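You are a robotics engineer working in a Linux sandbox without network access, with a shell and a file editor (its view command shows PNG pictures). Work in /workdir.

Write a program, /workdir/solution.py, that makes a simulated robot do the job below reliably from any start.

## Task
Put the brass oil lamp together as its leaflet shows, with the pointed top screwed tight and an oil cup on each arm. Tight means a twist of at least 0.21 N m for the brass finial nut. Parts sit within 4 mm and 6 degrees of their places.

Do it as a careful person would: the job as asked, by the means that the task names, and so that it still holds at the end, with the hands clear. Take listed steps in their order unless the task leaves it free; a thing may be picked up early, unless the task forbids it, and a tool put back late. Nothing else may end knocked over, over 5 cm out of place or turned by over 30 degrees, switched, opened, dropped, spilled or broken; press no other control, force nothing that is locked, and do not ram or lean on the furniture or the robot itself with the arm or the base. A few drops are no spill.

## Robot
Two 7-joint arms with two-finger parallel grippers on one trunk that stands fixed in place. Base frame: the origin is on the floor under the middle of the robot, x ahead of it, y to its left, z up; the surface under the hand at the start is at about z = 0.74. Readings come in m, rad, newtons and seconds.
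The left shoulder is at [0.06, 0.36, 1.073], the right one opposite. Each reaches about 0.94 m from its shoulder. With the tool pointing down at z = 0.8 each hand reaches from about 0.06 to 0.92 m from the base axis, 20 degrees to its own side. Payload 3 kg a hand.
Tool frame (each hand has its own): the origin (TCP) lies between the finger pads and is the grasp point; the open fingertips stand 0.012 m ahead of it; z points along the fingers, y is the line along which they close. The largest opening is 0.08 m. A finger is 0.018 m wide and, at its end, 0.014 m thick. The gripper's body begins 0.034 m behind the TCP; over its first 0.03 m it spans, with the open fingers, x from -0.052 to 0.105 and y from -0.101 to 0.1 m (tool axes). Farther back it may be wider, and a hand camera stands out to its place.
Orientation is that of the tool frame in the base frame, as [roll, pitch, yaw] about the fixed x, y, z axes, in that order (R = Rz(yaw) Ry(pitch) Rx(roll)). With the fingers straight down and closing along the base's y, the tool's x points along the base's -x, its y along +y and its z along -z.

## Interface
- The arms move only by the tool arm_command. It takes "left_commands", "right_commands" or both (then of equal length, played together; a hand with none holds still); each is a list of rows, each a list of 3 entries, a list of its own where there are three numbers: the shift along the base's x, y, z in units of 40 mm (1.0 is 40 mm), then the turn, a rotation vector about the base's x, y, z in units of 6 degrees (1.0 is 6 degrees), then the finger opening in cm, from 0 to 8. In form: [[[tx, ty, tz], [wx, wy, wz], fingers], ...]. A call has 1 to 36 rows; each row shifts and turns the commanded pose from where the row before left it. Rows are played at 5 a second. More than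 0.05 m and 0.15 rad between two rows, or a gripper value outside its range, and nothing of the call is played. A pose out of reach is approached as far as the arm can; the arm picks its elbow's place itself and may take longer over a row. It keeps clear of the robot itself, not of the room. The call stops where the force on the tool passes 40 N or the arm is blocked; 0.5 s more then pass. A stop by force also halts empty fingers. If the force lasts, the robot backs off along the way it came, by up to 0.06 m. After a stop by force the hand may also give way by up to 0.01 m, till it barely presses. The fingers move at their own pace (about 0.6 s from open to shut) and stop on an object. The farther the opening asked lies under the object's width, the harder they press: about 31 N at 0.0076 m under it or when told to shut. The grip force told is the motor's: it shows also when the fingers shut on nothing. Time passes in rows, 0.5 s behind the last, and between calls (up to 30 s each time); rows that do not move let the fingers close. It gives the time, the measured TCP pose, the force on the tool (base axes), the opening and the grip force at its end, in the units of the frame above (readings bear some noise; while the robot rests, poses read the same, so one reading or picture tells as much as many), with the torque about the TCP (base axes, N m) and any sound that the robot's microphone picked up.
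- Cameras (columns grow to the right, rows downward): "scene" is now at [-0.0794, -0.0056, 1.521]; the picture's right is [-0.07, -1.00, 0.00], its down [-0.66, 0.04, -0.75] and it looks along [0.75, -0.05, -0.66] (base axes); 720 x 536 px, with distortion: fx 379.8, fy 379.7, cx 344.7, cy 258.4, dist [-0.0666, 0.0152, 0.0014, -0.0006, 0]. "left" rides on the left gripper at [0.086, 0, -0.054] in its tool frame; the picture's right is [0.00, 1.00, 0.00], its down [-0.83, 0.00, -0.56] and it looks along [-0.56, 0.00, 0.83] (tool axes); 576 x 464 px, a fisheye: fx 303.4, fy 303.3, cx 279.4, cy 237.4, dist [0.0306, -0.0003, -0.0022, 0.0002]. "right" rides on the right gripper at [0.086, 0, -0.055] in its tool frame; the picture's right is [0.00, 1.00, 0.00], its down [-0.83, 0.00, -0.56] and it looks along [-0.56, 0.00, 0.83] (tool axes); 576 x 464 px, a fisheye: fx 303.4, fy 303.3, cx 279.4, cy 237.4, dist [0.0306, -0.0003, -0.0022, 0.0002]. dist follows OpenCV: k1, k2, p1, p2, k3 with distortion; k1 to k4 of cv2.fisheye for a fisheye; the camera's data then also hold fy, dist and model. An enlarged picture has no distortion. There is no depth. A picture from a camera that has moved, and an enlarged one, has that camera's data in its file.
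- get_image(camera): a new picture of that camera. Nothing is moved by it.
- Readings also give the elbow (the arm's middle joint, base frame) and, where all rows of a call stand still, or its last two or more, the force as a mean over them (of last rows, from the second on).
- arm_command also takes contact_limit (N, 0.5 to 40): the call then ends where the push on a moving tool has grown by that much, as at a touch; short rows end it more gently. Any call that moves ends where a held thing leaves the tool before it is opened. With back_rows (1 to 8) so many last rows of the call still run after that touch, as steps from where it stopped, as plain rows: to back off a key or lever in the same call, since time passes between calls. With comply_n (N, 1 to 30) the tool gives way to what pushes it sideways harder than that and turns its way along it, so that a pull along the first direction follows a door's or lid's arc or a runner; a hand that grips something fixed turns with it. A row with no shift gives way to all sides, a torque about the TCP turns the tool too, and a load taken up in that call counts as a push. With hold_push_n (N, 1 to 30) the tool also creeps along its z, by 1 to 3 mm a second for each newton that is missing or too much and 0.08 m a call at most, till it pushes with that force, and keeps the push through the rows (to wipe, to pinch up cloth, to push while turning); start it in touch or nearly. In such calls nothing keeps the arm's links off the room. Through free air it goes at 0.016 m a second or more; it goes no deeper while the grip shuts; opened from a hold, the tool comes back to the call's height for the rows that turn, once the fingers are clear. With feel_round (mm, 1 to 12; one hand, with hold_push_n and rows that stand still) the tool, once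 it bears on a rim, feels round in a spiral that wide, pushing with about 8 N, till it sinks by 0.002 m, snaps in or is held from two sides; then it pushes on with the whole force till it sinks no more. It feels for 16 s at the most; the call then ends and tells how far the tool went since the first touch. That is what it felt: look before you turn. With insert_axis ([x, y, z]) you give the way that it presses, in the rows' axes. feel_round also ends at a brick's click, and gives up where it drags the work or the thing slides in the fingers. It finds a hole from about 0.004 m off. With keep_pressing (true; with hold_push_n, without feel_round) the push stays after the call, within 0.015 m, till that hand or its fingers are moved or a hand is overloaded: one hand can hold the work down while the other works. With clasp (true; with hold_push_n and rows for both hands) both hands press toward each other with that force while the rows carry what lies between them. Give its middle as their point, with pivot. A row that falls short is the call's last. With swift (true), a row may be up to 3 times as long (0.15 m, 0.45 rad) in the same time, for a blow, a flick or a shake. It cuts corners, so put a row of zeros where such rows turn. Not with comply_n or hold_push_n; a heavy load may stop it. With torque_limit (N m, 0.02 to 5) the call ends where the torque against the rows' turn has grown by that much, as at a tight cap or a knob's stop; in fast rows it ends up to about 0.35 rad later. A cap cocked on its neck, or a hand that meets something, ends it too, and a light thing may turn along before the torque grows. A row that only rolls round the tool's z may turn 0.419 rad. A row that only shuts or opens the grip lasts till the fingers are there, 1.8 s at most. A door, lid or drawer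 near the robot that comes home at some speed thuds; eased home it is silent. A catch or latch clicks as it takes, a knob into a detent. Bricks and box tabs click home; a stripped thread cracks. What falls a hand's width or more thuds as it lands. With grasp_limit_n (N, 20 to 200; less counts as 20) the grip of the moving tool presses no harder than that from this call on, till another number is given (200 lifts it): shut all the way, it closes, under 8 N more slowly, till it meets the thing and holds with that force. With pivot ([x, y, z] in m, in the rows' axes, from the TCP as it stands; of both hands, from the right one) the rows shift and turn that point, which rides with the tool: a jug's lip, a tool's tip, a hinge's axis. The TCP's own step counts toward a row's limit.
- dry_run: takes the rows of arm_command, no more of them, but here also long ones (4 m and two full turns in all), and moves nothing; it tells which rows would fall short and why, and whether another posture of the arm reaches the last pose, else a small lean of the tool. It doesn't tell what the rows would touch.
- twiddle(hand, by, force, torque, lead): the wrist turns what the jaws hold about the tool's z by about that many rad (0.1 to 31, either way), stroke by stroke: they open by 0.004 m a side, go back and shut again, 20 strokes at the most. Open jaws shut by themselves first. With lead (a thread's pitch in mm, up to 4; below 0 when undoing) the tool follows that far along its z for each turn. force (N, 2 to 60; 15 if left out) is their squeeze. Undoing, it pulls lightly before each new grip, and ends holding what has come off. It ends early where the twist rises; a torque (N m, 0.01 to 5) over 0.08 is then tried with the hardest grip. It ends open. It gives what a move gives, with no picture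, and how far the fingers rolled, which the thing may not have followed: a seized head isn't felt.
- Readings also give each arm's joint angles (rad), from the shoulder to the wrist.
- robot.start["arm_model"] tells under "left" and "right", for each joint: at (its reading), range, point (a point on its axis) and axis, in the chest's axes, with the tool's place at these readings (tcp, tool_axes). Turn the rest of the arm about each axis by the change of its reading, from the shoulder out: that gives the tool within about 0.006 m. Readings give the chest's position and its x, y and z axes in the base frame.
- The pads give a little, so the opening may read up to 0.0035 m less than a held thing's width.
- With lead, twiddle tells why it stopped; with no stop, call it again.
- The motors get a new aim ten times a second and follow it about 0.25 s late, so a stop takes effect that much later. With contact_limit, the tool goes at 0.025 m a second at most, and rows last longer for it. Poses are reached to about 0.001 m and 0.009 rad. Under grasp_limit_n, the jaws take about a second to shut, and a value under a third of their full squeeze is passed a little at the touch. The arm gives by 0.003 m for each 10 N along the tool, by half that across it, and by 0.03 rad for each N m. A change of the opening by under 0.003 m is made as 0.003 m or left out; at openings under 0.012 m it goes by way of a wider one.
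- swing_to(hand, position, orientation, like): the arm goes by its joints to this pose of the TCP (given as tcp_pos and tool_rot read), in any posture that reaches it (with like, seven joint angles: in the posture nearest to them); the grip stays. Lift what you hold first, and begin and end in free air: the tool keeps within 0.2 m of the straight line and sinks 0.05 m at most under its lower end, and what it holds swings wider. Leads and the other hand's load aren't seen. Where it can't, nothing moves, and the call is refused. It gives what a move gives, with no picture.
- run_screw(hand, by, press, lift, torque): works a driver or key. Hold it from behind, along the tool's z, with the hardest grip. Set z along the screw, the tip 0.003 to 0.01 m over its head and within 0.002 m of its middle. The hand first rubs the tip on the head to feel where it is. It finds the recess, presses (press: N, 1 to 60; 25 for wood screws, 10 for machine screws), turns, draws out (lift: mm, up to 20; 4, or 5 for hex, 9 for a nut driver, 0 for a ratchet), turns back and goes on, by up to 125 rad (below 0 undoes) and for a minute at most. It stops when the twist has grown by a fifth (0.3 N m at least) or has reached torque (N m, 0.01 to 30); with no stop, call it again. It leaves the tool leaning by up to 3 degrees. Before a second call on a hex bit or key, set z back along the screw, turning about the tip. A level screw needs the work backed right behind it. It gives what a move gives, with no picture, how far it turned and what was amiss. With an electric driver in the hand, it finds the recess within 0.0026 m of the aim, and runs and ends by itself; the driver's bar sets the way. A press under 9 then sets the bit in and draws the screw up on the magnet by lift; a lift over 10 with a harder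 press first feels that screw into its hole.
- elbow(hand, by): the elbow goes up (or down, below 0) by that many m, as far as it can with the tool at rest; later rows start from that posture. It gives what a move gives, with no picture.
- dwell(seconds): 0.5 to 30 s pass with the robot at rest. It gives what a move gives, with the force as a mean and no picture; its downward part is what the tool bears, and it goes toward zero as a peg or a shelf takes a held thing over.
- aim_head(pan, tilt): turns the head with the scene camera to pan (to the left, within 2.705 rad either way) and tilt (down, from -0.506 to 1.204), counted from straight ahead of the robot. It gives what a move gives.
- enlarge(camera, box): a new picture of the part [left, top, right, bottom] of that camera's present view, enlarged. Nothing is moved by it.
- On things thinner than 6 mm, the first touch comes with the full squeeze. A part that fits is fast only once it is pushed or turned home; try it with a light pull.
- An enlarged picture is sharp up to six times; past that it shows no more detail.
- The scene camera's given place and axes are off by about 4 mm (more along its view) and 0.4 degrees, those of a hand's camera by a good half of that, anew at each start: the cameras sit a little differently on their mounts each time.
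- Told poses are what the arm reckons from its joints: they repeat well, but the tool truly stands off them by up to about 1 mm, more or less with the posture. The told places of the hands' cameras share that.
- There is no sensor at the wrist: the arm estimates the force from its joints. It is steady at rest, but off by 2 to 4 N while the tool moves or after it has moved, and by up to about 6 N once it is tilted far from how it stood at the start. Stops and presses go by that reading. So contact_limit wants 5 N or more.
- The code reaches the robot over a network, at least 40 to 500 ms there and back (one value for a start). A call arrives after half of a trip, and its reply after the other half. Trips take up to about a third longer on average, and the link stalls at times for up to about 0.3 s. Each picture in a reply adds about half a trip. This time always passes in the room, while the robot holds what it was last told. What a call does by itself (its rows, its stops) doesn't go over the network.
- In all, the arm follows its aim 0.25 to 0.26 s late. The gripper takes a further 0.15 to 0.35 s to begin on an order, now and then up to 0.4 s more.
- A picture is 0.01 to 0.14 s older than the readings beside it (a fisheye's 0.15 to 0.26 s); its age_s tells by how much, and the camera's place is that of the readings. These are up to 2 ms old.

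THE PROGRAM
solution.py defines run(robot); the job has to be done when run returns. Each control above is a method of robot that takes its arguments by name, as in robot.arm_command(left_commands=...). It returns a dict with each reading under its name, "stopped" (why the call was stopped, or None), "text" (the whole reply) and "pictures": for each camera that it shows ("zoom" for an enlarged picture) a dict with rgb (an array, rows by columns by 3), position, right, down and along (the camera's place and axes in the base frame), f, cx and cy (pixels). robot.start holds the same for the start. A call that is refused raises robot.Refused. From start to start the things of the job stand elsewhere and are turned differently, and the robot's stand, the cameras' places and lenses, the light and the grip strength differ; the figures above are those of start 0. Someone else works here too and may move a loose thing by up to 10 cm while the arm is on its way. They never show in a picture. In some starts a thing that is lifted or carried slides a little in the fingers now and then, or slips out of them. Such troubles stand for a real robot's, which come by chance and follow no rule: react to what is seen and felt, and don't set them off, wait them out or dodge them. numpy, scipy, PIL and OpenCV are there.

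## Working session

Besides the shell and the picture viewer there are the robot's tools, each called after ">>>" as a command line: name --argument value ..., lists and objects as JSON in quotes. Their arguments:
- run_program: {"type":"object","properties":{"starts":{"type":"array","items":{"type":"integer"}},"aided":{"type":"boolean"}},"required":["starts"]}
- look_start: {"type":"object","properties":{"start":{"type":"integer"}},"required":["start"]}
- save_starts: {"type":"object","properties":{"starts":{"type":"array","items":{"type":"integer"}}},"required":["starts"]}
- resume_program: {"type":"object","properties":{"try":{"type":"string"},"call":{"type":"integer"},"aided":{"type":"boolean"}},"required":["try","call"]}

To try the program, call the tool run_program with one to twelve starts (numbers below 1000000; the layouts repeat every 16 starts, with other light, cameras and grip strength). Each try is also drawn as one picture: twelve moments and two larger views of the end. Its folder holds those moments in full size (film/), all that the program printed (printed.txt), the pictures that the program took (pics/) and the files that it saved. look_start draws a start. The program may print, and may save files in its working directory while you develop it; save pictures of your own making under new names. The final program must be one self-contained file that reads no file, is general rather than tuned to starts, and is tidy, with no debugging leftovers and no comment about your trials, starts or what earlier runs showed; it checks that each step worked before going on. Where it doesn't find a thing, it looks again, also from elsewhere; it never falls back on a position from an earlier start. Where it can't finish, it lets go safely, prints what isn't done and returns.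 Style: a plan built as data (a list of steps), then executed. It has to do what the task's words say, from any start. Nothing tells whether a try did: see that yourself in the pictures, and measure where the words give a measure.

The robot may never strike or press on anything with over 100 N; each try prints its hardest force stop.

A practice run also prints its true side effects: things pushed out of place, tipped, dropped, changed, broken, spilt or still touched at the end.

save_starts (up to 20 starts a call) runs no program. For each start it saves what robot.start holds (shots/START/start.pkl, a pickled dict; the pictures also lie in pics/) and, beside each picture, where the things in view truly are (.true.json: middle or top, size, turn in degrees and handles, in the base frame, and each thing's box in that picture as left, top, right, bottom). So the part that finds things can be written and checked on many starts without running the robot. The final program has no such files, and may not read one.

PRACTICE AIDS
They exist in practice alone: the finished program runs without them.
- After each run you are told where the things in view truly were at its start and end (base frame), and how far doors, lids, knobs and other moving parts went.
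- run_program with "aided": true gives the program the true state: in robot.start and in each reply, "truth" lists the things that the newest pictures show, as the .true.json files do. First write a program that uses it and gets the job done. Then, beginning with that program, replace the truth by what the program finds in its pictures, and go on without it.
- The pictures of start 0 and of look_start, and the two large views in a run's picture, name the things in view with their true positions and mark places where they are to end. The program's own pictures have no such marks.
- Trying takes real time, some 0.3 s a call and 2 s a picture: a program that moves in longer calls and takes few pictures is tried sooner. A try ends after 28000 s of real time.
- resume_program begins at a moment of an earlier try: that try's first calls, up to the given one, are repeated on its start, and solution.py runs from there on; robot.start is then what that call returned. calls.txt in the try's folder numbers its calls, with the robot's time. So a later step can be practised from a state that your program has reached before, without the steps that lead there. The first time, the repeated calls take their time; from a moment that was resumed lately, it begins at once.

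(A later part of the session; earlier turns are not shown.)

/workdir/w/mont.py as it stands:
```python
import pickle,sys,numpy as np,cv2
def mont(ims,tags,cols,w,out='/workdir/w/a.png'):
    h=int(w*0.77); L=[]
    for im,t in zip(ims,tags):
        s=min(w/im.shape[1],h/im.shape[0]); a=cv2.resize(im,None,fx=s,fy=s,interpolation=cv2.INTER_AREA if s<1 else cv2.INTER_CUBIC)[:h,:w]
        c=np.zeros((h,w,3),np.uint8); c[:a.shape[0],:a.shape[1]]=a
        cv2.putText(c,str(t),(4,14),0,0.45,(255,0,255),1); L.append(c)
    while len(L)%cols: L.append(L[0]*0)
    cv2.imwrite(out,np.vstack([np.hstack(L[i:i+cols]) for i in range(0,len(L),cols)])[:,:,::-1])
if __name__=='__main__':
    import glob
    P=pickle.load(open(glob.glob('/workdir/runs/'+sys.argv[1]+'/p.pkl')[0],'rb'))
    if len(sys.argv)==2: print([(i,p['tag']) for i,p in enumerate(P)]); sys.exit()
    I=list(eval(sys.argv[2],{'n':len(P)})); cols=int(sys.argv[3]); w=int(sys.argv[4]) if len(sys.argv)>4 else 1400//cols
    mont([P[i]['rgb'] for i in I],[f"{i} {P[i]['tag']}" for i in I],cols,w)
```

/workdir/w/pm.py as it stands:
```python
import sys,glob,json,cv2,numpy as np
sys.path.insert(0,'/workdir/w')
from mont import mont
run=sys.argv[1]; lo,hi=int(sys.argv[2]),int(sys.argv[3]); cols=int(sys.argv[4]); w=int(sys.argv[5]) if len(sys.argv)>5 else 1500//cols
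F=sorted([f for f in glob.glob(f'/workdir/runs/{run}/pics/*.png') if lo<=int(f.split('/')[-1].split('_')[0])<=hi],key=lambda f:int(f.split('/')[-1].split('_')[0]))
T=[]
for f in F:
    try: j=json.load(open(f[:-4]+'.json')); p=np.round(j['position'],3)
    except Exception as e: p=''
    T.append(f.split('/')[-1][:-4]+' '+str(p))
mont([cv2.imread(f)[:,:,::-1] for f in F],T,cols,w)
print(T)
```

View /workdir/w/a.png

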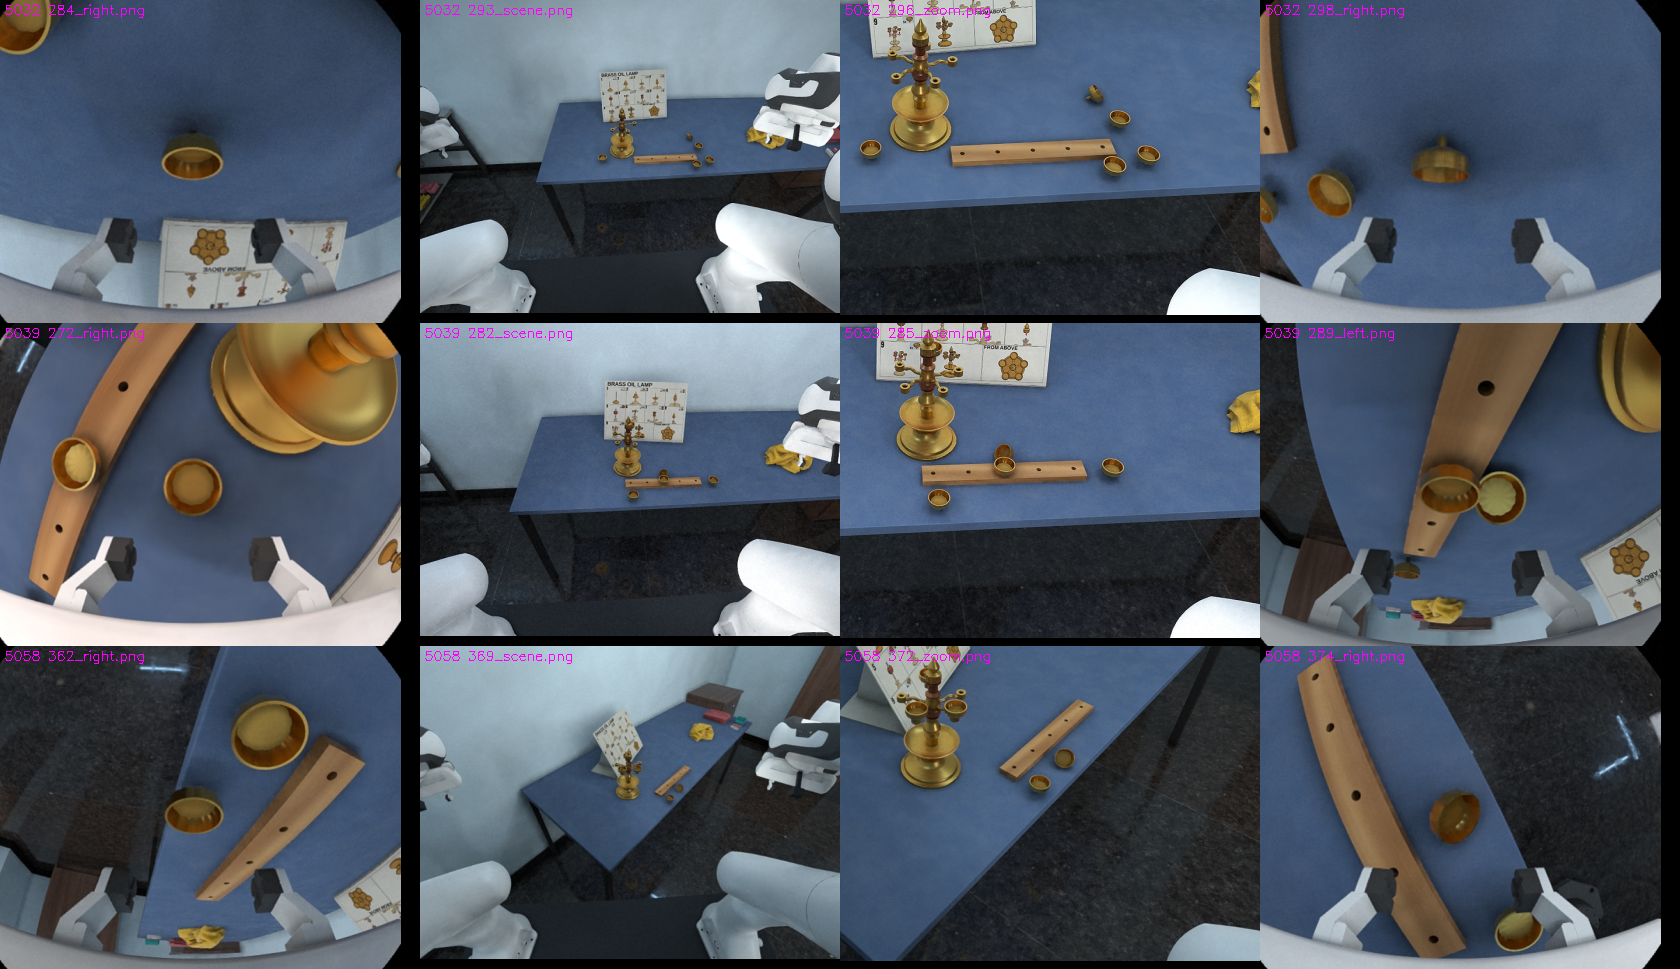

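>>> run_program --starts '[5040,5041,5043,5044,7010,7020,7024,7025,7027,7028,7033,7039]'

```text
start 5040: the program ran to its end; ended at 1009 s after 354 calls; force stops 0; side effects: none; picture: runs/048_start5040/film.png
truly, at the start (base frame, m): brass lamp foot middle [0.765, -0.045, 0.859], turned 180.0 degrees; brass bell collar middle [0.699, 0.067, 0.753], turned 27.0 degrees; brass drip dish middle [0.831, 0.13, 0.753], turned -160.0 degrees; brass vase stem middle [0.592, 0.187, 0.765], turned -59.0 degrees; copper ball bead middle [0.86, 0.305, 0.753], turned -3.0 degrees; five-armed brass bracket middle [0.775, -0.241, 0.752], turned -25.0 degrees; copper reel stem middle [0.549, 0.253, 0.756], turned 105.0 degrees; brass oil cup middle [0.61, -0.003, 0.755], turned -160.0 degrees; brass oil cup middle [0.555, -0.342, 0.755], turned 90.0 degrees; brass oil cup middle [0.549, -0.123, 0.755], turned 147.0 degrees; brass oil cup middle [0.616, -0.492, 0.755], turned -25.0 degrees; brass oil cup middle [0.729, -0.399, 0.755], turned 37.0 degrees; brass finial nut middle [0.562, 0.325, 0.752], turned 144.0 degrees; drilled cup rail middle [0.62, -0.231, 0.747], turned -90.0 degrees
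truly, at the end (base frame, m): brass lamp foot middle [0.684, 0.111, 0.859], turned 174.0 degrees; brass drip dish middle [0.684, 0.11, 0.821], turned 169.0 degrees; brass vase stem middle [0.684, 0.112, 0.859], turned -78.0 degrees; copper ball bead middle [0.684, 0.112, 0.897], turned -31.0 degrees; five-armed brass bracket middle [0.686, 0.117, 0.922], turned -12.0 degrees; copper reel stem middle [0.685, 0.111, 0.95], turned 89.0 degrees; brass oil cup middle [0.747, 0.117, 0.926], turned 50.0 degrees; brass oil cup middle [0.632, 0.142, 0.926], turned -150.0 degrees; brass oil cup middle [0.699, 0.171, 0.926], turned -91.0 degrees; brass oil cup middle [0.639, 0.07, 0.926], turned 20.0 degrees; brass oil cup middle [0.71, 0.054, 0.926], turned 97.0 degrees; brass finial nut middle [0.684, 0.111, 0.992], turned -50.0 degrees
Next: find the lamp's foot.
Next: put the bell collar on the rod.
Next: put the drip dish on the rod.
Next: put the vase stem on the rod.
Next: put the ball bead on the rod.
Next: draw the lamp within easy reach.
Next: put the bracket on the rod.
Next: put the reel stem on the rod.
Next: put the finial on the rod.
Next: screw the finial tight.
Next: put oil cup 1 on its arm.
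Next: put oil cup 2 on its arm.
Next: put oil cup 3 on its arm.
Next: put oil cup 4 on its arm.
Next: put oil cup 5 on its arm.
Next: stand back and check the lamp.
The lamp is assembled.

start 5041: the program ran to its end; ended at 1026 s after 353 calls; force stops 0; side effects: none; picture: runs/048_start5041/film.png
truly, at the start (base frame, m): brass lamp foot middle [0.765, -0.045, 0.859], turned 180.0 degrees; brass bell collar middle [0.656, 0.246, 0.753], turned 101.0 degrees; brass drip dish middle [0.708, 0.106, 0.753], turned 173.0 degrees; brass vase stem middle [0.681, 0.317, 0.765], turned 48.0 degrees; copper ball bead middle [0.669, 0.005, 0.753], turned -92.0 degrees; five-armed brass bracket middle [0.837, -0.305, 0.752], turned -174.0 degrees; copper reel stem middle [0.875, 0.041, 0.756], turned -26.0 degrees; brass oil cup middle [0.573, 0.028, 0.755], turned -89.0 degrees; brass oil cup middle [0.725, -0.171, 0.755], turned -155.0 degrees; brass oil cup middle [0.721, -0.318, 0.755], turned 79.0 degrees; brass oil cup middle [0.546, -0.199, 0.755], turned -120.0 degrees; brass oil cup middle [0.628, -0.459, 0.755], turned -153.0 degrees; brass finial nut middle [0.82, 0.222, 0.752], turned 78.0 degrees; drilled cup rail middle [0.62, -0.231, 0.747], turned -90.0 degrees
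truly, at the end (base frame, m): brass lamp foot middle [0.687, 0.028, 0.859], turned -178.0 degrees; brass bell collar middle [0.688, 0.029, 0.795], turned 78.0 degrees; brass drip dish middle [0.688, 0.028, 0.821], turned 149.0 degrees; brass vase stem middle [0.687, 0.029, 0.859], turned 7.0 degrees; copper ball bead middle [0.687, 0.029, 0.897], turned -106.0 degrees; five-armed brass bracket middle [0.692, 0.025, 0.922], turned -130.0 degrees; copper reel stem middle [0.687, 0.029, 0.95], turned -23.0 degrees; brass oil cup middle [0.735, -0.011, 0.926], turned -14.0 degrees; brass oil cup middle [0.672, 0.089, 0.926], turned -111.0 degrees; brass oil cup middle [0.664, -0.029, 0.926], turned 139.0 degrees; brass oil cup middle [0.74, 0.062, 0.926], turned -105.0 degrees; brass oil cup middle [0.626, 0.033, 0.926], turned -79.0 degrees; brass finial nut middle [0.687, 0.028, 0.992], turned -4.0 degrees
Next: find the lamp's foot.
Next: put the bell collar on the rod.
Next: put the drip dish on the rod.
Next: put the vase stem on the rod.
Next: put the ball bead on the rod.
Next: draw the lamp within easy reach.
Next: put the bracket on the rod.
Next: put the reel stem on the rod.
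Next: put the finial on the rod.
Next: screw the finial tight.
Next: put oil cup 1 on its arm.
Next: put oil cup 2 on its arm.
Next: put oil cup 3 on its arm.
Next: put oil cup 4 on its arm.
Next: put oil cup 5 on its arm.
Next: stand back and check the lamp.
The lamp is assembled.

start 5043: the program ran to its end; ended at 1075 s after 354 calls; force stops 0; side effects: none; picture: runs/048_start5043/film.png
truly, at the start (base frame, m): brass lamp foot middle [0.794, -0.063, 0.859], turned -174.0 degrees; brass bell collar middle [0.551, -0.005, 0.753], turned 16.0 degrees; brass drip dish middle [0.782, 0.113, 0.753], turned 60.0 degrees; brass vase stem middle [0.653, 0.258, 0.765], turned -46.0 degrees; copper ball bead middle [0.786, 0.249, 0.753], turned -13.0 degrees; five-armed brass bracket middle [0.845, -0.272, 0.752], turned 101.0 degrees; copper reel stem middle [0.622, 0.116, 0.756], turned 163.0 degrees; brass oil cup middle [0.556, -0.111, 0.755], turned -98.0 degrees; brass oil cup middle [0.668, -0.462, 0.755], turned 86.0 degrees; brass oil cup middle [0.631, 0.013, 0.755], turned 28.0 degrees; brass oil cup middle [0.553, -0.386, 0.755], turned -87.0 degrees; brass oil cup middle [0.548, -0.18, 0.755], turned 60.0 degrees; brass finial nut middle [0.654, 0.185, 0.752], turned 176.0 degrees; drilled cup rail middle [0.62, -0.231, 0.747], turned -90.0 degrees
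truly, at the end (base frame, m): brass lamp foot middle [0.75, -0.109, 0.859], turned -173.0 degrees; brass bell collar middle [0.75, -0.109, 0.795], turned -30.0 degrees; brass drip dish middle [0.75, -0.109, 0.821], turned 71.0 degrees; brass vase stem middle [0.75, -0.109, 0.859], turned -53.0 degrees; copper ball bead middle [0.75, -0.109, 0.897], turned -45.0 degrees; five-armed brass bracket middle [0.746, -0.104, 0.922], turned 38.0 degrees; copper reel stem middle [0.75, -0.109, 0.95], turned 169.0 degrees; brass oil cup middle [0.692, -0.13, 0.926], turned -113.0 degrees; brass oil cup middle [0.81, -0.125, 0.926], turned 125.0 degrees; brass oil cup middle [0.785, -0.057, 0.926], turned -1.0 degrees; brass oil cup middle [0.711, -0.061, 0.926], turned -27.0 degrees; brass oil cup middle [0.753, -0.171, 0.926], turned 135.0 degrees; brass finial nut middle [0.75, -0.109, 0.992], turned 48.0 degrees
Next: find the lamp's foot.
Next: put the bell collar on the rod.
Next: put the drip dish on the rod.
Next: put the vase stem on the rod.
Next: put the ball bead on the rod.
Next: draw the lamp within easy reach.
Next: put the bracket on the rod.
Next: put the reel stem on the rod.
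Next: put the finial on the rod.
Setback: the finial slipped out of the fingers.
Next: put the finial on the rod.
Next: screw the finial tight.
Next: put oil cup 1 on its arm.
Next: put oil cup 2 on its arm.
Next: put oil cup 3 on its arm.
Next: put oil cup 4 on its arm.
Next: put oil cup 5 on its arm.
Next: stand back and check the lamp.
The lamp is assembled.

start 5044: the program ran to its end; ended at 912 s after 324 calls; force stops 0; side effects: none; picture: runs/048_start5044/film.png
truly, at the start (base frame, m): brass lamp foot middle [0.8, -0.068, 0.859], turned -87.0 degrees; brass bell collar middle [0.731, 0.056, 0.753], turned 44.0 degrees; brass drip dish middle [0.87, 0.107, 0.753], turned 31.0 degrees; brass vase stem middle [0.781, 0.267, 0.765], turned 104.0 degrees; copper ball bead middle [0.571, -0.036, 0.753], turned 160.0 degrees; five-armed brass bracket middle [0.763, -0.312, 0.752], turned -121.0 degrees; copper reel stem middle [0.565, 0.287, 0.756], turned -60.0 degrees; brass oil cup middle [0.588, 0.094, 0.755], turned 10.0 degrees; brass oil cup middle [0.61, -0.168, 0.758], turned -179.0 degrees; brass oil cup middle [0.541, -0.191, 0.755], turned -179.0 degrees; brass oil cup middle [0.558, -0.449, 0.755], turned -170.0 degrees; brass oil cup middle [0.712, -0.458, 0.755], turned -84.0 degrees; brass finial nut middle [0.713, 0.235, 0.752], turned 111.0 degrees; drilled cup rail middle [0.611, -0.24, 0.747], turned -89.0 degrees
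truly, at the end (base frame, m): brass lamp foot middle [0.679, -0.008, 0.859], turned -87.0 degrees; brass bell collar middle [0.679, -0.008, 0.795], turned 67.0 degrees; brass drip dish middle [0.679, -0.008, 0.821], turned 14.0 degrees; brass vase stem middle [0.679, -0.008, 0.859], turned 52.0 degrees; copper ball bead middle [0.679, -0.008, 0.897], turned 145.0 degrees; five-armed brass bracket middle [0.686, -0.01, 0.922], turned -111.0 degrees; copper reel stem middle [0.679, -0.008, 0.95], turned -75.0 degrees; brass oil cup middle [0.645, 0.044, 0.926], turned -4.0 degrees; brass oil cup middle [0.738, -0.03, 0.926], turned 30.0 degrees; brass oil cup middle [0.677, -0.07, 0.926], turned -104.0 degrees; brass oil cup middle [0.719, 0.04, 0.926], turned -110.0 degrees; brass oil cup middle [0.62, -0.025, 0.926], turned -71.0 degrees; brass finial nut middle [0.679, -0.008, 0.992], turned 79.0 degrees
Next: find the lamp's foot.
Next: put the bell collar on the rod.
Next: put the drip dish on the rod.
Next: put the vase stem on the rod.
Next: put the ball bead on the rod.
Next: draw the lamp within easy reach.
Next: put the bracket on the rod.
Next: put the reel stem on the rod.
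Next: put the finial on the rod.
Next: screw the finial tight.
Next: put oil cup 1 on its arm.
Next: put oil cup 2 on its arm.
Next: put oil cup 3 on its arm.
Next: put oil cup 4 on its arm.
Next: put oil cup 5 on its arm.
Next: stand back and check the lamp.
The lamp is assembled.

start 7010: the program ran to its end; ended at 2280 s after 720 calls; force stops 0; side effects: none; picture: runs/048_start7010/film.png
truly, at the start (base frame, m): brass lamp foot middle [0.793, -0.156, 0.859], turned 135.0 degrees; brass bell collar middle [0.413, 0.009, 0.753], turned 126.0 degrees; brass drip dish middle [0.747, 0.081, 0.753], turned 55.0 degrees; brass vase stem middle [0.502, -0.103, 0.765], turned 166.0 degrees; copper ball bead middle [0.628, -0.185, 0.753], turned -16.0 degrees; five-armed brass bracket middle [0.918, -0.284, 0.752], turned 64.0 degrees; copper reel stem middle [0.604, -0.086, 0.756], turned 130.0 degrees; brass oil cup middle [0.78, -0.426, 0.755], turned -119.0 degrees; brass oil cup middle [0.686, -0.365, 0.755], turned 15.0 degrees; brass oil cup middle [0.814, -0.361, 0.758], turned -135.0 degrees; brass oil cup middle [0.648, -0.298, 0.755], turned -70.0 degrees; brass oil cup middle [0.838, -0.481, 0.755], turned 16.0 degrees; brass finial nut middle [0.638, 0.232, 0.752], turned 135.0 degrees; drilled cup rail middle [0.814, -0.361, 0.747], turned -45.0 degrees
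truly, at the end (base frame, m): brass lamp foot middle [0.651, 0.024, 0.859], turned 119.0 degrees; brass bell collar middle [0.651, 0.023, 0.795], turned 82.0 degrees; brass drip dish middle [0.652, 0.023, 0.821], turned 37.0 degrees; brass vase stem middle [0.651, 0.025, 0.859], turned 171.0 degrees; copper ball bead middle [0.651, 0.023, 0.897], turned -33.0 degrees; five-armed brass bracket middle [0.649, 0.018, 0.922], turned 159.0 degrees; copper reel stem middle [0.651, 0.024, 0.95], turned 115.0 degrees; brass oil cup middle [0.59, 0.027, 0.926], turned -44.0 degrees; brass oil cup middle [0.635, 0.083, 0.926], turned 120.0 degrees; brass oil cup middle [0.699, -0.016, 0.926], turned 120.0 degrees; brass oil cup middle [0.704, 0.057, 0.926], turned -41.0 degrees; brass oil cup middle [0.629, -0.034, 0.926], turned 60.0 degrees; brass finial nut middle [0.651, 0.024, 0.992], turned 129.0 degrees
Next: find the lamp's foot.
Next: put the bell collar on the rod.
Next: put the drip dish on the rod.
Next: put the vase stem on the rod.
Next: put the ball bead on the rod.
Next: draw the lamp within easy reach.
Next: put the bracket on the rod.
Setback: no grasp of the bracket suits its place.
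Next: put the bracket on the rod.
Setback: no grasp of the bracket suits its place.
Next: draw the lamp within easy reach.
Next: put the bracket on the rod.
Setback: no grasp of the bracket suits its place.
Next: put the bracket on the rod.
Setback: no grasp of the bracket suits its place.
Next: put the bracket on the rod.
Next: put the reel stem on the rod.
Next: put the finial on the rod.
Next: screw the finial tight.
Next: put oil cup 1 on its arm.
Next: put oil cup 2 on its arm.
Next: put oil cup 3 on its arm.
Next: put oil cup 4 on its arm.
Next: put oil cup 5 on its arm.
Next: stand back and check the lamp.
The lamp is assembled.

start 7020: the program ran to its end; ended at 1056 s after 345 calls; force stops 0; side effects: none; picture: runs/048_start7020/film.png
truly, at the start (base frame, m): brass lamp foot middle [0.735, -0.005, 0.859], turned 179.0 degrees; brass bell collar middle [0.591, 0.066, 0.753], turned -140.0 degrees; brass drip dish middle [0.819, 0.167, 0.753], turned 89.0 degrees; brass vase stem middle [0.623, 0.162, 0.765], turned -149.0 degrees; copper ball bead middle [0.868, 0.274, 0.753], turned 55.0 degrees; five-armed brass bracket middle [0.757, -0.261, 0.752], turned -34.0 degrees; copper reel stem middle [0.729, 0.211, 0.756], turned 88.0 degrees; brass oil cup middle [0.712, 0.108, 0.755], turned 96.0 degrees; brass oil cup middle [0.542, -0.264, 0.755], turned 167.0 degrees; brass oil cup middle [0.553, -0.2, 0.755], turned -175.0 degrees; brass oil cup middle [0.616, -0.24, 0.758], turned 180.0 degrees; brass oil cup middle [0.846, -0.067, 0.755], turned -8.0 degrees; brass finial nut middle [0.551, 0.226, 0.752], turned -169.0 degrees; drilled cup rail middle [0.617, -0.168, 0.747], turned -90.0 degrees; oil lamp leaflet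 middle [1.005, -0.124, 0.873], turned -89.0 degrees
truly, at the end (base frame, m): brass lamp foot middle [0.739, -0.089, 0.859], turned -176.0 degrees; brass bell collar middle [0.739, -0.089, 0.795], turned -123.0 degrees; brass drip dish middle [0.74, -0.089, 0.821], turned 27.0 degrees; brass vase stem middle [0.74, -0.09, 0.859], turned -142.0 degrees; copper ball bead middle [0.74, -0.09, 0.897], turned 41.0 degrees; five-armed brass bracket middle [0.743, -0.084, 0.922], turned -31.0 degrees; copper reel stem middle [0.739, -0.089, 0.95], turned 67.0 degrees; brass oil cup middle [0.772, -0.036, 0.926], turned 51.0 degrees; brass oil cup middle [0.745, -0.151, 0.926], turned -118.0 degrees; brass oil cup middle [0.683, -0.113, 0.926], turned -175.0 degrees; brass oil cup middle [0.699, -0.042, 0.926], turned -120.0 degrees; brass oil cup middle [0.8, -0.102, 0.926], turned -37.0 degrees; brass finial nut middle [0.739, -0.089, 0.992], turned -33.0 degrees
Next: find the lamp's foot.
Next: put the bell collar on the rod.
Next: put the drip dish on the rod.
Next: put the vase stem on the rod.
Next: put the ball bead on the rod.
Next: draw the lamp within easy reach.
Next: put the bracket on the rod.
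Next: put the reel stem on the rod.
Next: put the finial on the rod.
Next: screw the finial tight.
Next: put oil cup 1 on its arm.
Next: put oil cup 2 on its arm.
Next: put oil cup 3 on its arm.
Next: put oil cup 4 on its arm.
Next: put oil cup 5 on its arm.
Next: stand back and check the lamp.
The lamp is assembled.

start 7024: the program ran to its end; ended at 976 s after 346 calls; force stops 0; side effects: none; picture: runs/048_start7024/film.png
truly, at the start (base frame, m): brass lamp foot middle [0.765, -0.045, 0.859], turned 180.0 degrees; brass bell collar middle [0.699, 0.067, 0.753], turned 27.0 degrees; brass drip dish middle [0.831, 0.13, 0.753], turned -160.0 degrees; brass vase stem middle [0.592, 0.187, 0.765], turned -59.0 degrees; copper ball bead middle [0.86, 0.305, 0.753], turned -3.0 degrees; five-armed brass bracket middle [0.775, -0.241, 0.752], turned -25.0 degrees; copper reel stem middle [0.549, 0.253, 0.756], turned 105.0 degrees; brass oil cup middle [0.61, -0.003, 0.755], turned -160.0 degrees; brass oil cup middle [0.555, -0.342, 0.755], turned 90.0 degrees; brass oil cup middle [0.549, -0.123, 0.755], turned 147.0 degrees; brass oil cup middle [0.616, -0.492, 0.755], turned -25.0 degrees; brass oil cup middle [0.729, -0.399, 0.755], turned 37.0 degrees; brass finial nut middle [0.562, 0.325, 0.752], turned 144.0 degrees; drilled cup rail middle [0.62, -0.231, 0.747], turned -90.0 degrees
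truly, at the end (base frame, m): brass lamp foot middle [0.697, 0.103, 0.859], turned 176.0 degrees; brass drip dish middle [0.697, 0.103, 0.821], turned -172.0 degrees; brass vase stem middle [0.696, 0.104, 0.859], turned -69.0 degrees; copper ball bead middle [0.696, 0.104, 0.897], turned -23.0 degrees; five-armed brass bracket middle [0.697, 0.11, 0.922], turned -9.0 degrees; copper reel stem middle [0.697, 0.104, 0.95], turned 120.0 degrees; brass oil cup middle [0.757, 0.113, 0.926], turned -40.0 degrees; brass oil cup middle [0.724, 0.048, 0.926], turned -166.0 degrees; brass oil cup middle [0.706, 0.164, 0.926], turned -152.0 degrees; brass oil cup middle [0.641, 0.131, 0.926], turned 66.0 degrees; brass oil cup middle [0.652, 0.059, 0.926], turned 82.0 degrees; brass finial nut middle [0.697, 0.103, 0.992], turned -38.0 degrees
Next: find the lamp's foot.
Next: put the bell collar on the rod.
Next: put the drip dish on the rod.
Next: put the vase stem on the rod.
Next: put the ball bead on the rod.
Next: draw the lamp within easy reach.
Next: put the bracket on the rod.
Next: put the reel stem on the rod.
Next: put the finial on the rod.
Next: screw the finial tight.
Next: put oil cup 1 on its arm.
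Next: put oil cup 2 on its arm.
Next: put oil cup 3 on its arm.
Next: put oil cup 4 on its arm.
Next: put oil cup 5 on its arm.
Next: stand back and check the lamp.
The lamp is assembled.

start 7025: the program ran to its end; ended at 1031 s after 365 calls; force stops 0; side effects: none; picture: runs/048_start7025/film.png
truly, at the start (base frame, m): brass lamp foot middle [0.765, -0.045, 0.859], turned 180.0 degrees; brass bell collar middle [0.656, 0.246, 0.753], turned 101.0 degrees; brass drip dish middle [0.708, 0.106, 0.753], turned 173.0 degrees; brass vase stem middle [0.681, 0.317, 0.765], turned 48.0 degrees; copper ball bead middle [0.669, 0.005, 0.753], turned -92.0 degrees; five-armed brass bracket middle [0.837, -0.305, 0.752], turned -174.0 degrees; copper reel stem middle [0.875, 0.041, 0.756], turned -26.0 degrees; brass oil cup middle [0.573, 0.028, 0.755], turned -89.0 degrees; brass oil cup middle [0.725, -0.171, 0.755], turned -155.0 degrees; brass oil cup middle [0.721, -0.318, 0.755], turned 79.0 degrees; brass oil cup middle [0.546, -0.199, 0.755], turned -120.0 degrees; brass oil cup middle [0.628, -0.459, 0.755], turned -153.0 degrees; brass finial nut middle [0.82, 0.222, 0.752], turned 78.0 degrees; drilled cup rail middle [0.62, -0.231, 0.747], turned -90.0 degrees
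truly, at the end (base frame, m): brass lamp foot middle [0.687, 0.012, 0.859], turned -178.0 degrees; brass bell collar middle [0.687, 0.011, 0.795], turned 70.0 degrees; brass drip dish middle [0.688, 0.011, 0.821], turned 145.0 degrees; brass vase stem middle [0.687, 0.012, 0.859], turned 39.0 degrees; copper ball bead middle [0.687, 0.011, 0.897], turned -86.0 degrees; five-armed brass bracket middle [0.686, 0.005, 0.922], turned 171.0 degrees; copper reel stem middle [0.687, 0.012, 0.95], turned -8.0 degrees; brass oil cup middle [0.732, 0.056, 0.926], turned -180.0 degrees; brass oil cup middle [0.677, -0.05, 0.926], turned -87.0 degrees; brass oil cup middle [0.66, 0.067, 0.926], turned 139.0 degrees; brass oil cup middle [0.743, -0.017, 0.926], turned -135.0 degrees; brass oil cup middle [0.627, 0.002, 0.926], turned -63.0 degrees; brass finial nut middle [0.687, 0.012, 0.992], turned 7.0 degrees
Next: find the lamp's foot.
Next: put the bell collar on the rod.
Next: put the drip dish on the rod.
Next: put the vase stem on the rod.
Next: put the ball bead on the rod.
Setback: the ball bead slipped out of the fingers.
Next: put the ball bead on the rod.
Next: draw the lamp within easy reach.
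Next: put the bracket on the rod.
Next: put the reel stem on the rod.
Next: put the finial on the rod.
Next: screw the finial tight.
Next: put oil cup 1 on its arm.
Next: put oil cup 2 on its arm.
Next: put oil cup 3 on its arm.
Next: put oil cup 4 on its arm.
Next: put oil cup 5 on its arm.
Setback: the cup is not seen in its socket.
Next: stand back and check the lamp.
The lamp is assembled.

start 7027: the program ran to its end; ended at 894 s after 201 calls; force stops 0; side effects: lamp bell on the floor; picture: runs/048_start7027/film.png
truly, at the start (base frame, m): brass lamp foot middle [0.794, -0.062, 0.859], turned -174.0 degrees; brass bell collar middle [0.551, -0.005, 0.753], turned 16.0 degrees; brass drip dish middle [0.782, 0.113, 0.753], turned 60.0 degrees; brass vase stem middle [0.653, 0.259, 0.765], turned -46.0 degrees; copper ball bead middle [0.786, 0.25, 0.753], turned -13.0 degrees; five-armed brass bracket middle [0.845, -0.272, 0.752], turned 101.0 degrees; copper reel stem middle [0.622, 0.117, 0.756], turned 163.0 degrees; brass oil cup middle [0.556, -0.111, 0.755], turned -98.0 degrees; brass oil cup middle [0.669, -0.462, 0.755], turned 86.0 degrees; brass oil cup middle [0.631, 0.014, 0.755], turned 28.0 degrees; brass oil cup middle [0.553, -0.386, 0.755], turned -87.0 degrees; brass oil cup middle [0.548, -0.18, 0.755], turned 60.0 degrees; brass finial nut middle [0.654, 0.186, 0.752], turned 176.0 degrees; drilled cup rail middle [0.62, -0.231, 0.747], turned -90.0 degrees
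truly, at the end (base frame, m): brass lamp foot middle [0.794, -0.062, 0.859], turned -174.0 degrees; brass drip dish middle [0.782, 0.113, 0.753], turned 60.0 degrees; brass vase stem middle [0.653, 0.259, 0.765], turned -46.0 degrees; copper ball bead middle [0.786, 0.25, 0.753], turned -13.0 degrees; five-armed brass bracket middle [0.845, -0.272, 0.752], turned 101.0 degrees; copper reel stem middle [0.622, 0.117, 0.756], turned 163.0 degrees; brass oil cup middle [0.556, -0.111, 0.755], turned -98.0 degrees; brass oil cup middle [0.669, -0.462, 0.755], turned 86.0 degrees; brass oil cup middle [0.631, 0.014, 0.755], turned 28.0 degrees; brass oil cup middle [0.553, -0.386, 0.755], turned -87.0 degrees; brass oil cup middle [0.548, -0.18, 0.755], turned 60.0 degrees; brass finial nut middle [0.654, 0.186, 0.752], turned 176.0 degrees
Next: find the lamp's foot.
Next: put the bell collar on the rod.
Setback: the fingers did not get hold of the bell collar.
Next: put the bell collar on the rod.
Setback: the bell collar is nowhere to be seen.
Next: put the bell collar on the rod.
Setback: the bell collar is nowhere to be seen.
Next: put the bell collar on the rod.
Setback: the bell collar is nowhere to be seen.
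Next: put the bell collar on the rod.
Setback: the bell collar is nowhere to be seen.
Next: put the bell collar on the rod.
Setback: the bell collar is nowhere to be seen.
Not done: put the bell collar on the rod; put the drip dish on the rod; put the vase stem on the rod; put the ball bead on the rod; draw the lamp within easy reach; put the bracket on the rod; put the reel stem on the rod; put the finial on the rod; screw the finial tight; put oil cup 1 on its arm; put oil cup 2 on its arm; put oil cup 3 on its arm; put oil cup 4 on its arm; put oil cup 5 on its arm; stand back and check the lamp.

start 7028: the program ran to its end; ended at 847 s after 310 calls; force stops 0; side effects: none; picture: runs/048_start7028/film.png
truly, at the start (base frame, m): brass lamp foot middle [0.8, -0.068, 0.859], turned -87.0 degrees; brass bell collar middle [0.731, 0.056, 0.753], turned 44.0 degrees; brass drip dish middle [0.87, 0.107, 0.753], turned 31.0 degrees; brass vase stem middle [0.781, 0.267, 0.765], turned 104.0 degrees; copper ball bead middle [0.571, -0.036, 0.753], turned 160.0 degrees; five-armed brass bracket middle [0.763, -0.312, 0.752], turned -121.0 degrees; copper reel stem middle [0.565, 0.287, 0.756], turned -60.0 degrees; brass oil cup middle [0.588, 0.094, 0.755], turned 10.0 degrees; brass oil cup middle [0.61, -0.168, 0.758], turned -179.0 degrees; brass oil cup middle [0.541, -0.191, 0.755], turned -179.0 degrees; brass oil cup middle [0.558, -0.449, 0.755], turned -170.0 degrees; brass oil cup middle [0.712, -0.458, 0.755], turned -84.0 degrees; brass finial nut middle [0.713, 0.235, 0.752], turned 111.0 degrees; drilled cup rail middle [0.611, -0.24, 0.747], turned -89.0 degrees
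truly, at the end (base frame, m): brass lamp foot middle [0.733, -0.095, 0.859], turned -83.0 degrees; brass bell collar middle [0.733, -0.094, 0.795], turned 26.0 degrees; brass drip dish middle [0.733, -0.096, 0.821], turned 26.0 degrees; brass vase stem middle [0.733, -0.095, 0.859], turned 66.0 degrees; copper ball bead middle [0.733, -0.095, 0.897], turned 178.0 degrees; five-armed brass bracket middle [0.736, -0.09, 0.922], turned -34.0 degrees; copper reel stem middle [0.733, -0.095, 0.95], turned -90.0 degrees; brass oil cup middle [0.768, -0.043, 0.926], turned -47.0 degrees; brass oil cup middle [0.793, -0.112, 0.926], turned -135.0 degrees; brass oil cup middle [0.736, -0.157, 0.926], turned -104.0 degrees; brass oil cup middle [0.695, -0.046, 0.926], turned -95.0 degrees; brass oil cup middle [0.675, -0.117, 0.926], turned -70.0 degrees; brass finial nut middle [0.733, -0.095, 0.992], turned 32.0 degrees
Next: find the lamp's foot.
Next: put the bell collar on the rod.
Next: put the drip dish on the rod.
Next: put the vase stem on the rod.
Next: put the ball bead on the rod.
Next: draw the lamp within easy reach.
Next: put the bracket on the rod.
Next: put the reel stem on the rod.
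Next: put the finial on the rod.
Next: screw the finial tight.
Next: put oil cup 1 on its arm.
Next: put oil cup 2 on its arm.
Next: put oil cup 3 on its arm.
Next: put oil cup 4 on its arm.
Next: put oil cup 5 on its arm.
Next: stand back and check the lamp.
The lamp is assembled.

start 7033: the program ran to its end; ended at 955 s after 354 calls; force stops 0; side effects: none; picture: runs/048_start7033/film.png
truly, at the start (base frame, m): brass lamp foot middle [0.748, 0.014, 0.859], turned -1.0 degrees; brass bell collar middle [0.671, 0.266, 0.753], turned -14.0 degrees; brass drip dish middle [0.787, 0.208, 0.753], turned 168.0 degrees; brass vase stem middle [0.59, 0.161, 0.765], turned -1.0 degrees; copper ball bead middle [0.946, 0.388, 0.753], turned 162.0 degrees; five-armed brass bracket middle [0.747, -0.25, 0.752], turned -179.0 degrees; copper reel stem middle [0.684, 0.396, 0.756], turned -152.0 degrees; brass oil cup middle [0.559, -0.191, 0.755], turned -80.0 degrees; brass oil cup middle [0.574, 0.097, 0.755], turned -78.0 degrees; brass oil cup middle [0.551, -0.274, 0.755], turned 167.0 degrees; brass oil cup middle [0.776, -0.116, 0.755], turned 27.0 degrees; brass oil cup middle [0.697, -0.119, 0.755], turned 110.0 degrees; brass finial nut middle [0.741, 0.317, 0.752], turned 128.0 degrees; drilled cup rail middle [0.62, -0.131, 0.747], turned -90.0 degrees
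truly, at the end (base frame, m): brass lamp foot middle [0.7, 0.117, 0.859], turned -1.0 degrees; brass drip dish middle [0.7, 0.117, 0.821], turned 158.0 degrees; brass vase stem middle [0.7, 0.117, 0.859], turned 8.0 degrees; copper ball bead middle [0.7, 0.117, 0.897], turned 37.0 degrees; five-armed brass bracket middle [0.704, 0.112, 0.922], turned -143.0 degrees; copper reel stem middle [0.7, 0.116, 0.95], turned 178.0 degrees; brass oil cup middle [0.758, 0.137, 0.926], turned -95.0 degrees; brass oil cup middle [0.738, 0.067, 0.926], turned -33.0 degrees; brass oil cup middle [0.641, 0.134, 0.926], turned -117.0 degrees; brass oil cup middle [0.665, 0.066, 0.926], turned 42.0 degrees; brass oil cup middle [0.699, 0.179, 0.926], turned 20.0 degrees; brass finial nut middle [0.7, 0.117, 0.992], turned 138.0 degrees
Next: find the lamp's foot.
Next: put the bell collar on the rod.
Next: put the drip dish on the rod.
Next: put the vase stem on the rod.
Next: put the ball bead on the rod.
Next: draw the lamp within easy reach.
Next: put the bracket on the rod.
Next: put the reel stem on the rod.
Next: put the finial on the rod.
Next: screw the finial tight.
Next: put oil cup 1 on its arm.
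Next: put oil cup 2 on its arm.
Next: put oil cup 3 on its arm.
Next: put oil cup 4 on its arm.
Next: put oil cup 5 on its arm.
Next: stand back and check the lamp.
The lamp is assembled.

start 7039: the program ran to its end; ended at 877 s after 313 calls; force stops 0; side effects: none; picture: runs/048_start7039/film.png
truly, at the start (base frame, m): brass lamp foot middle [0.744, -0.075, 0.859], turned 84.0 degrees; brass bell collar middle [0.686, 0.07, 0.753], turned 89.0 degrees; brass drip dish middle [0.891, 0.125, 0.753], turned -160.0 degrees; brass vase stem middle [0.591, 0.143, 0.765], turned 0.0 degrees; copper ball bead middle [0.724, 0.25, 0.753], turned -122.0 degrees; five-armed brass bracket middle [0.761, -0.342, 0.752], turned -173.0 degrees; copper reel stem middle [0.811, 0.284, 0.756], turned 12.0 degrees; brass oil cup middle [0.723, -0.194, 0.755], turned -158.0 degrees; brass oil cup middle [0.86, -0.228, 0.755], turned 175.0 degrees; brass oil cup middle [0.632, -0.224, 0.758], turned 179.0 degrees; brass oil cup middle [0.554, -0.085, 0.755], turned 27.0 degrees; brass oil cup middle [0.617, -0.441, 0.755], turned 86.0 degrees; brass finial nut middle [0.766, 0.089, 0.752], turned 117.0 degrees; drilled cup rail middle [0.632, -0.224, 0.747], turned -91.0 degrees
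truly, at the end (base frame, m): brass lamp foot middle [0.744, -0.075, 0.859], turned 84.0 degrees; brass bell collar middle [0.744, -0.075, 0.795], turned 8.0 degrees; brass drip dish middle [0.744, -0.076, 0.821], turned 143.0 degrees; brass vase stem middle [0.745, -0.075, 0.859], turned -23.0 degrees; copper ball bead middle [0.745, -0.075, 0.897], turned -138.0 degrees; five-armed brass bracket middle [0.746, -0.081, 0.922], turned -173.0 degrees; copper reel stem middle [0.744, -0.075, 0.95], turned -22.0 degrees; brass oil cup middle [0.775, -0.021, 0.926], turned 22.0 degrees; brass oil cup middle [0.806, -0.088, 0.926], turned -123.0 degrees; brass oil cup middle [0.688, -0.101, 0.926], turned 119.0 degrees; brass oil cup middle [0.703, -0.03, 0.926], turned 12.0 degrees; brass oil cup middle [0.752, -0.137, 0.926], turned 86.0 degrees; brass finial nut middle [0.744, -0.075, 0.992], turned 19.0 degrees
Next: find the lamp's foot.
Next: put the bell collar on the rod.
Next: put the drip dish on the rod.
Next: put the vase stem on the rod.
Next: put the ball bead on the rod.
Next: draw the lamp within easy reach.
Next: put the bracket on the rod.
Next: put the reel stem on the rod.
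Next: put the finial on the rod.
Next: screw the finial tight.
Next: put oil cup 1 on its arm.
Next: put oil cup 2 on its arm.
Next: put oil cup 3 on its arm.
Next: put oil cup 4 on its arm.
Next: put oil cup 5 on its arm.
Next: stand back and check the lamp.
The lamp is assembled.
```

```bash
cd /workdir && grep -c "did not get hold of the oil cup" runs/*/printed.txt | grep -v ":0"; ls runs | wc -l
```

```text
runs/027_start203/printed.txt:1
runs/041_start5042/printed.txt:1
runs/047_start5032/printed.txt:1
runs/047_start5039/printed.txt:1
runs/047_start5058/printed.txt:1
149
```

```bash
cd /workdir/w && cmp ../solution.py final_047.py && sed -n 1,32p ../runs/048_start7027/calls.txt | tr '\n' ';' && python3 pm.py 048_start7027 0 34 4 420
```

```text
1 3.5 s arm_command;2 4.7 s swing_to;3 8.2 s arm_command;4 9.2 s elbow;5 10.5 s swing_to;6 11.7 s aim_head;7 11.8 s get_image;8 12.0 s enlarge;9 17.2 s enlarge;10 29.2 s arm_command;11 30.7 s elbow;12 30.8 s get_image;13 45.1 s arm_command;14 48.3 s arm_command;15 50.1 s arm_command;16 51.6 s arm_command;17 52.7 s elbow;18 57.9 s arm_command;19 59.0 s swing_to;20 60.1 s aim_head;21 60.3 s get_image;22 60.5 s enlarge;23 60.8 s enlarge;24 65.0 s enlarge;25 69.7 s aim_head;26 69.9 s get_image;27 70.1 s enlarge;28 70.3 s enlarge;29 76.5 s enlarge;30 83.6 s arm_command;31 83.7 s get_image;32 91.7 s arm_command;['000_scene [-0.081 -0.011  1.519]', '000_left [0.515 0.348 1.056]', '000_right [ 0.41  -0.202  1.061]', '008_scene [-0.082 -0.004  1.516]', '009_zoom [-0.082 -0.004  1.516]', '010_zoom [-0.082 -0.004  1.516]', '015_left [0.433 0.063 0.827]', '027_scene [-0.082 -0.004  1.516]', '028_zoom [-0.082 -0.004  1.516]', '029_zoom [-0.082 -0.004  1.516]', '030_zoom [-0.082 -0.004  1.516]', '033_scene [-0.082 -0.004  1.516]', '034_zoom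 [-0.082 -0.004  1.516]']
```

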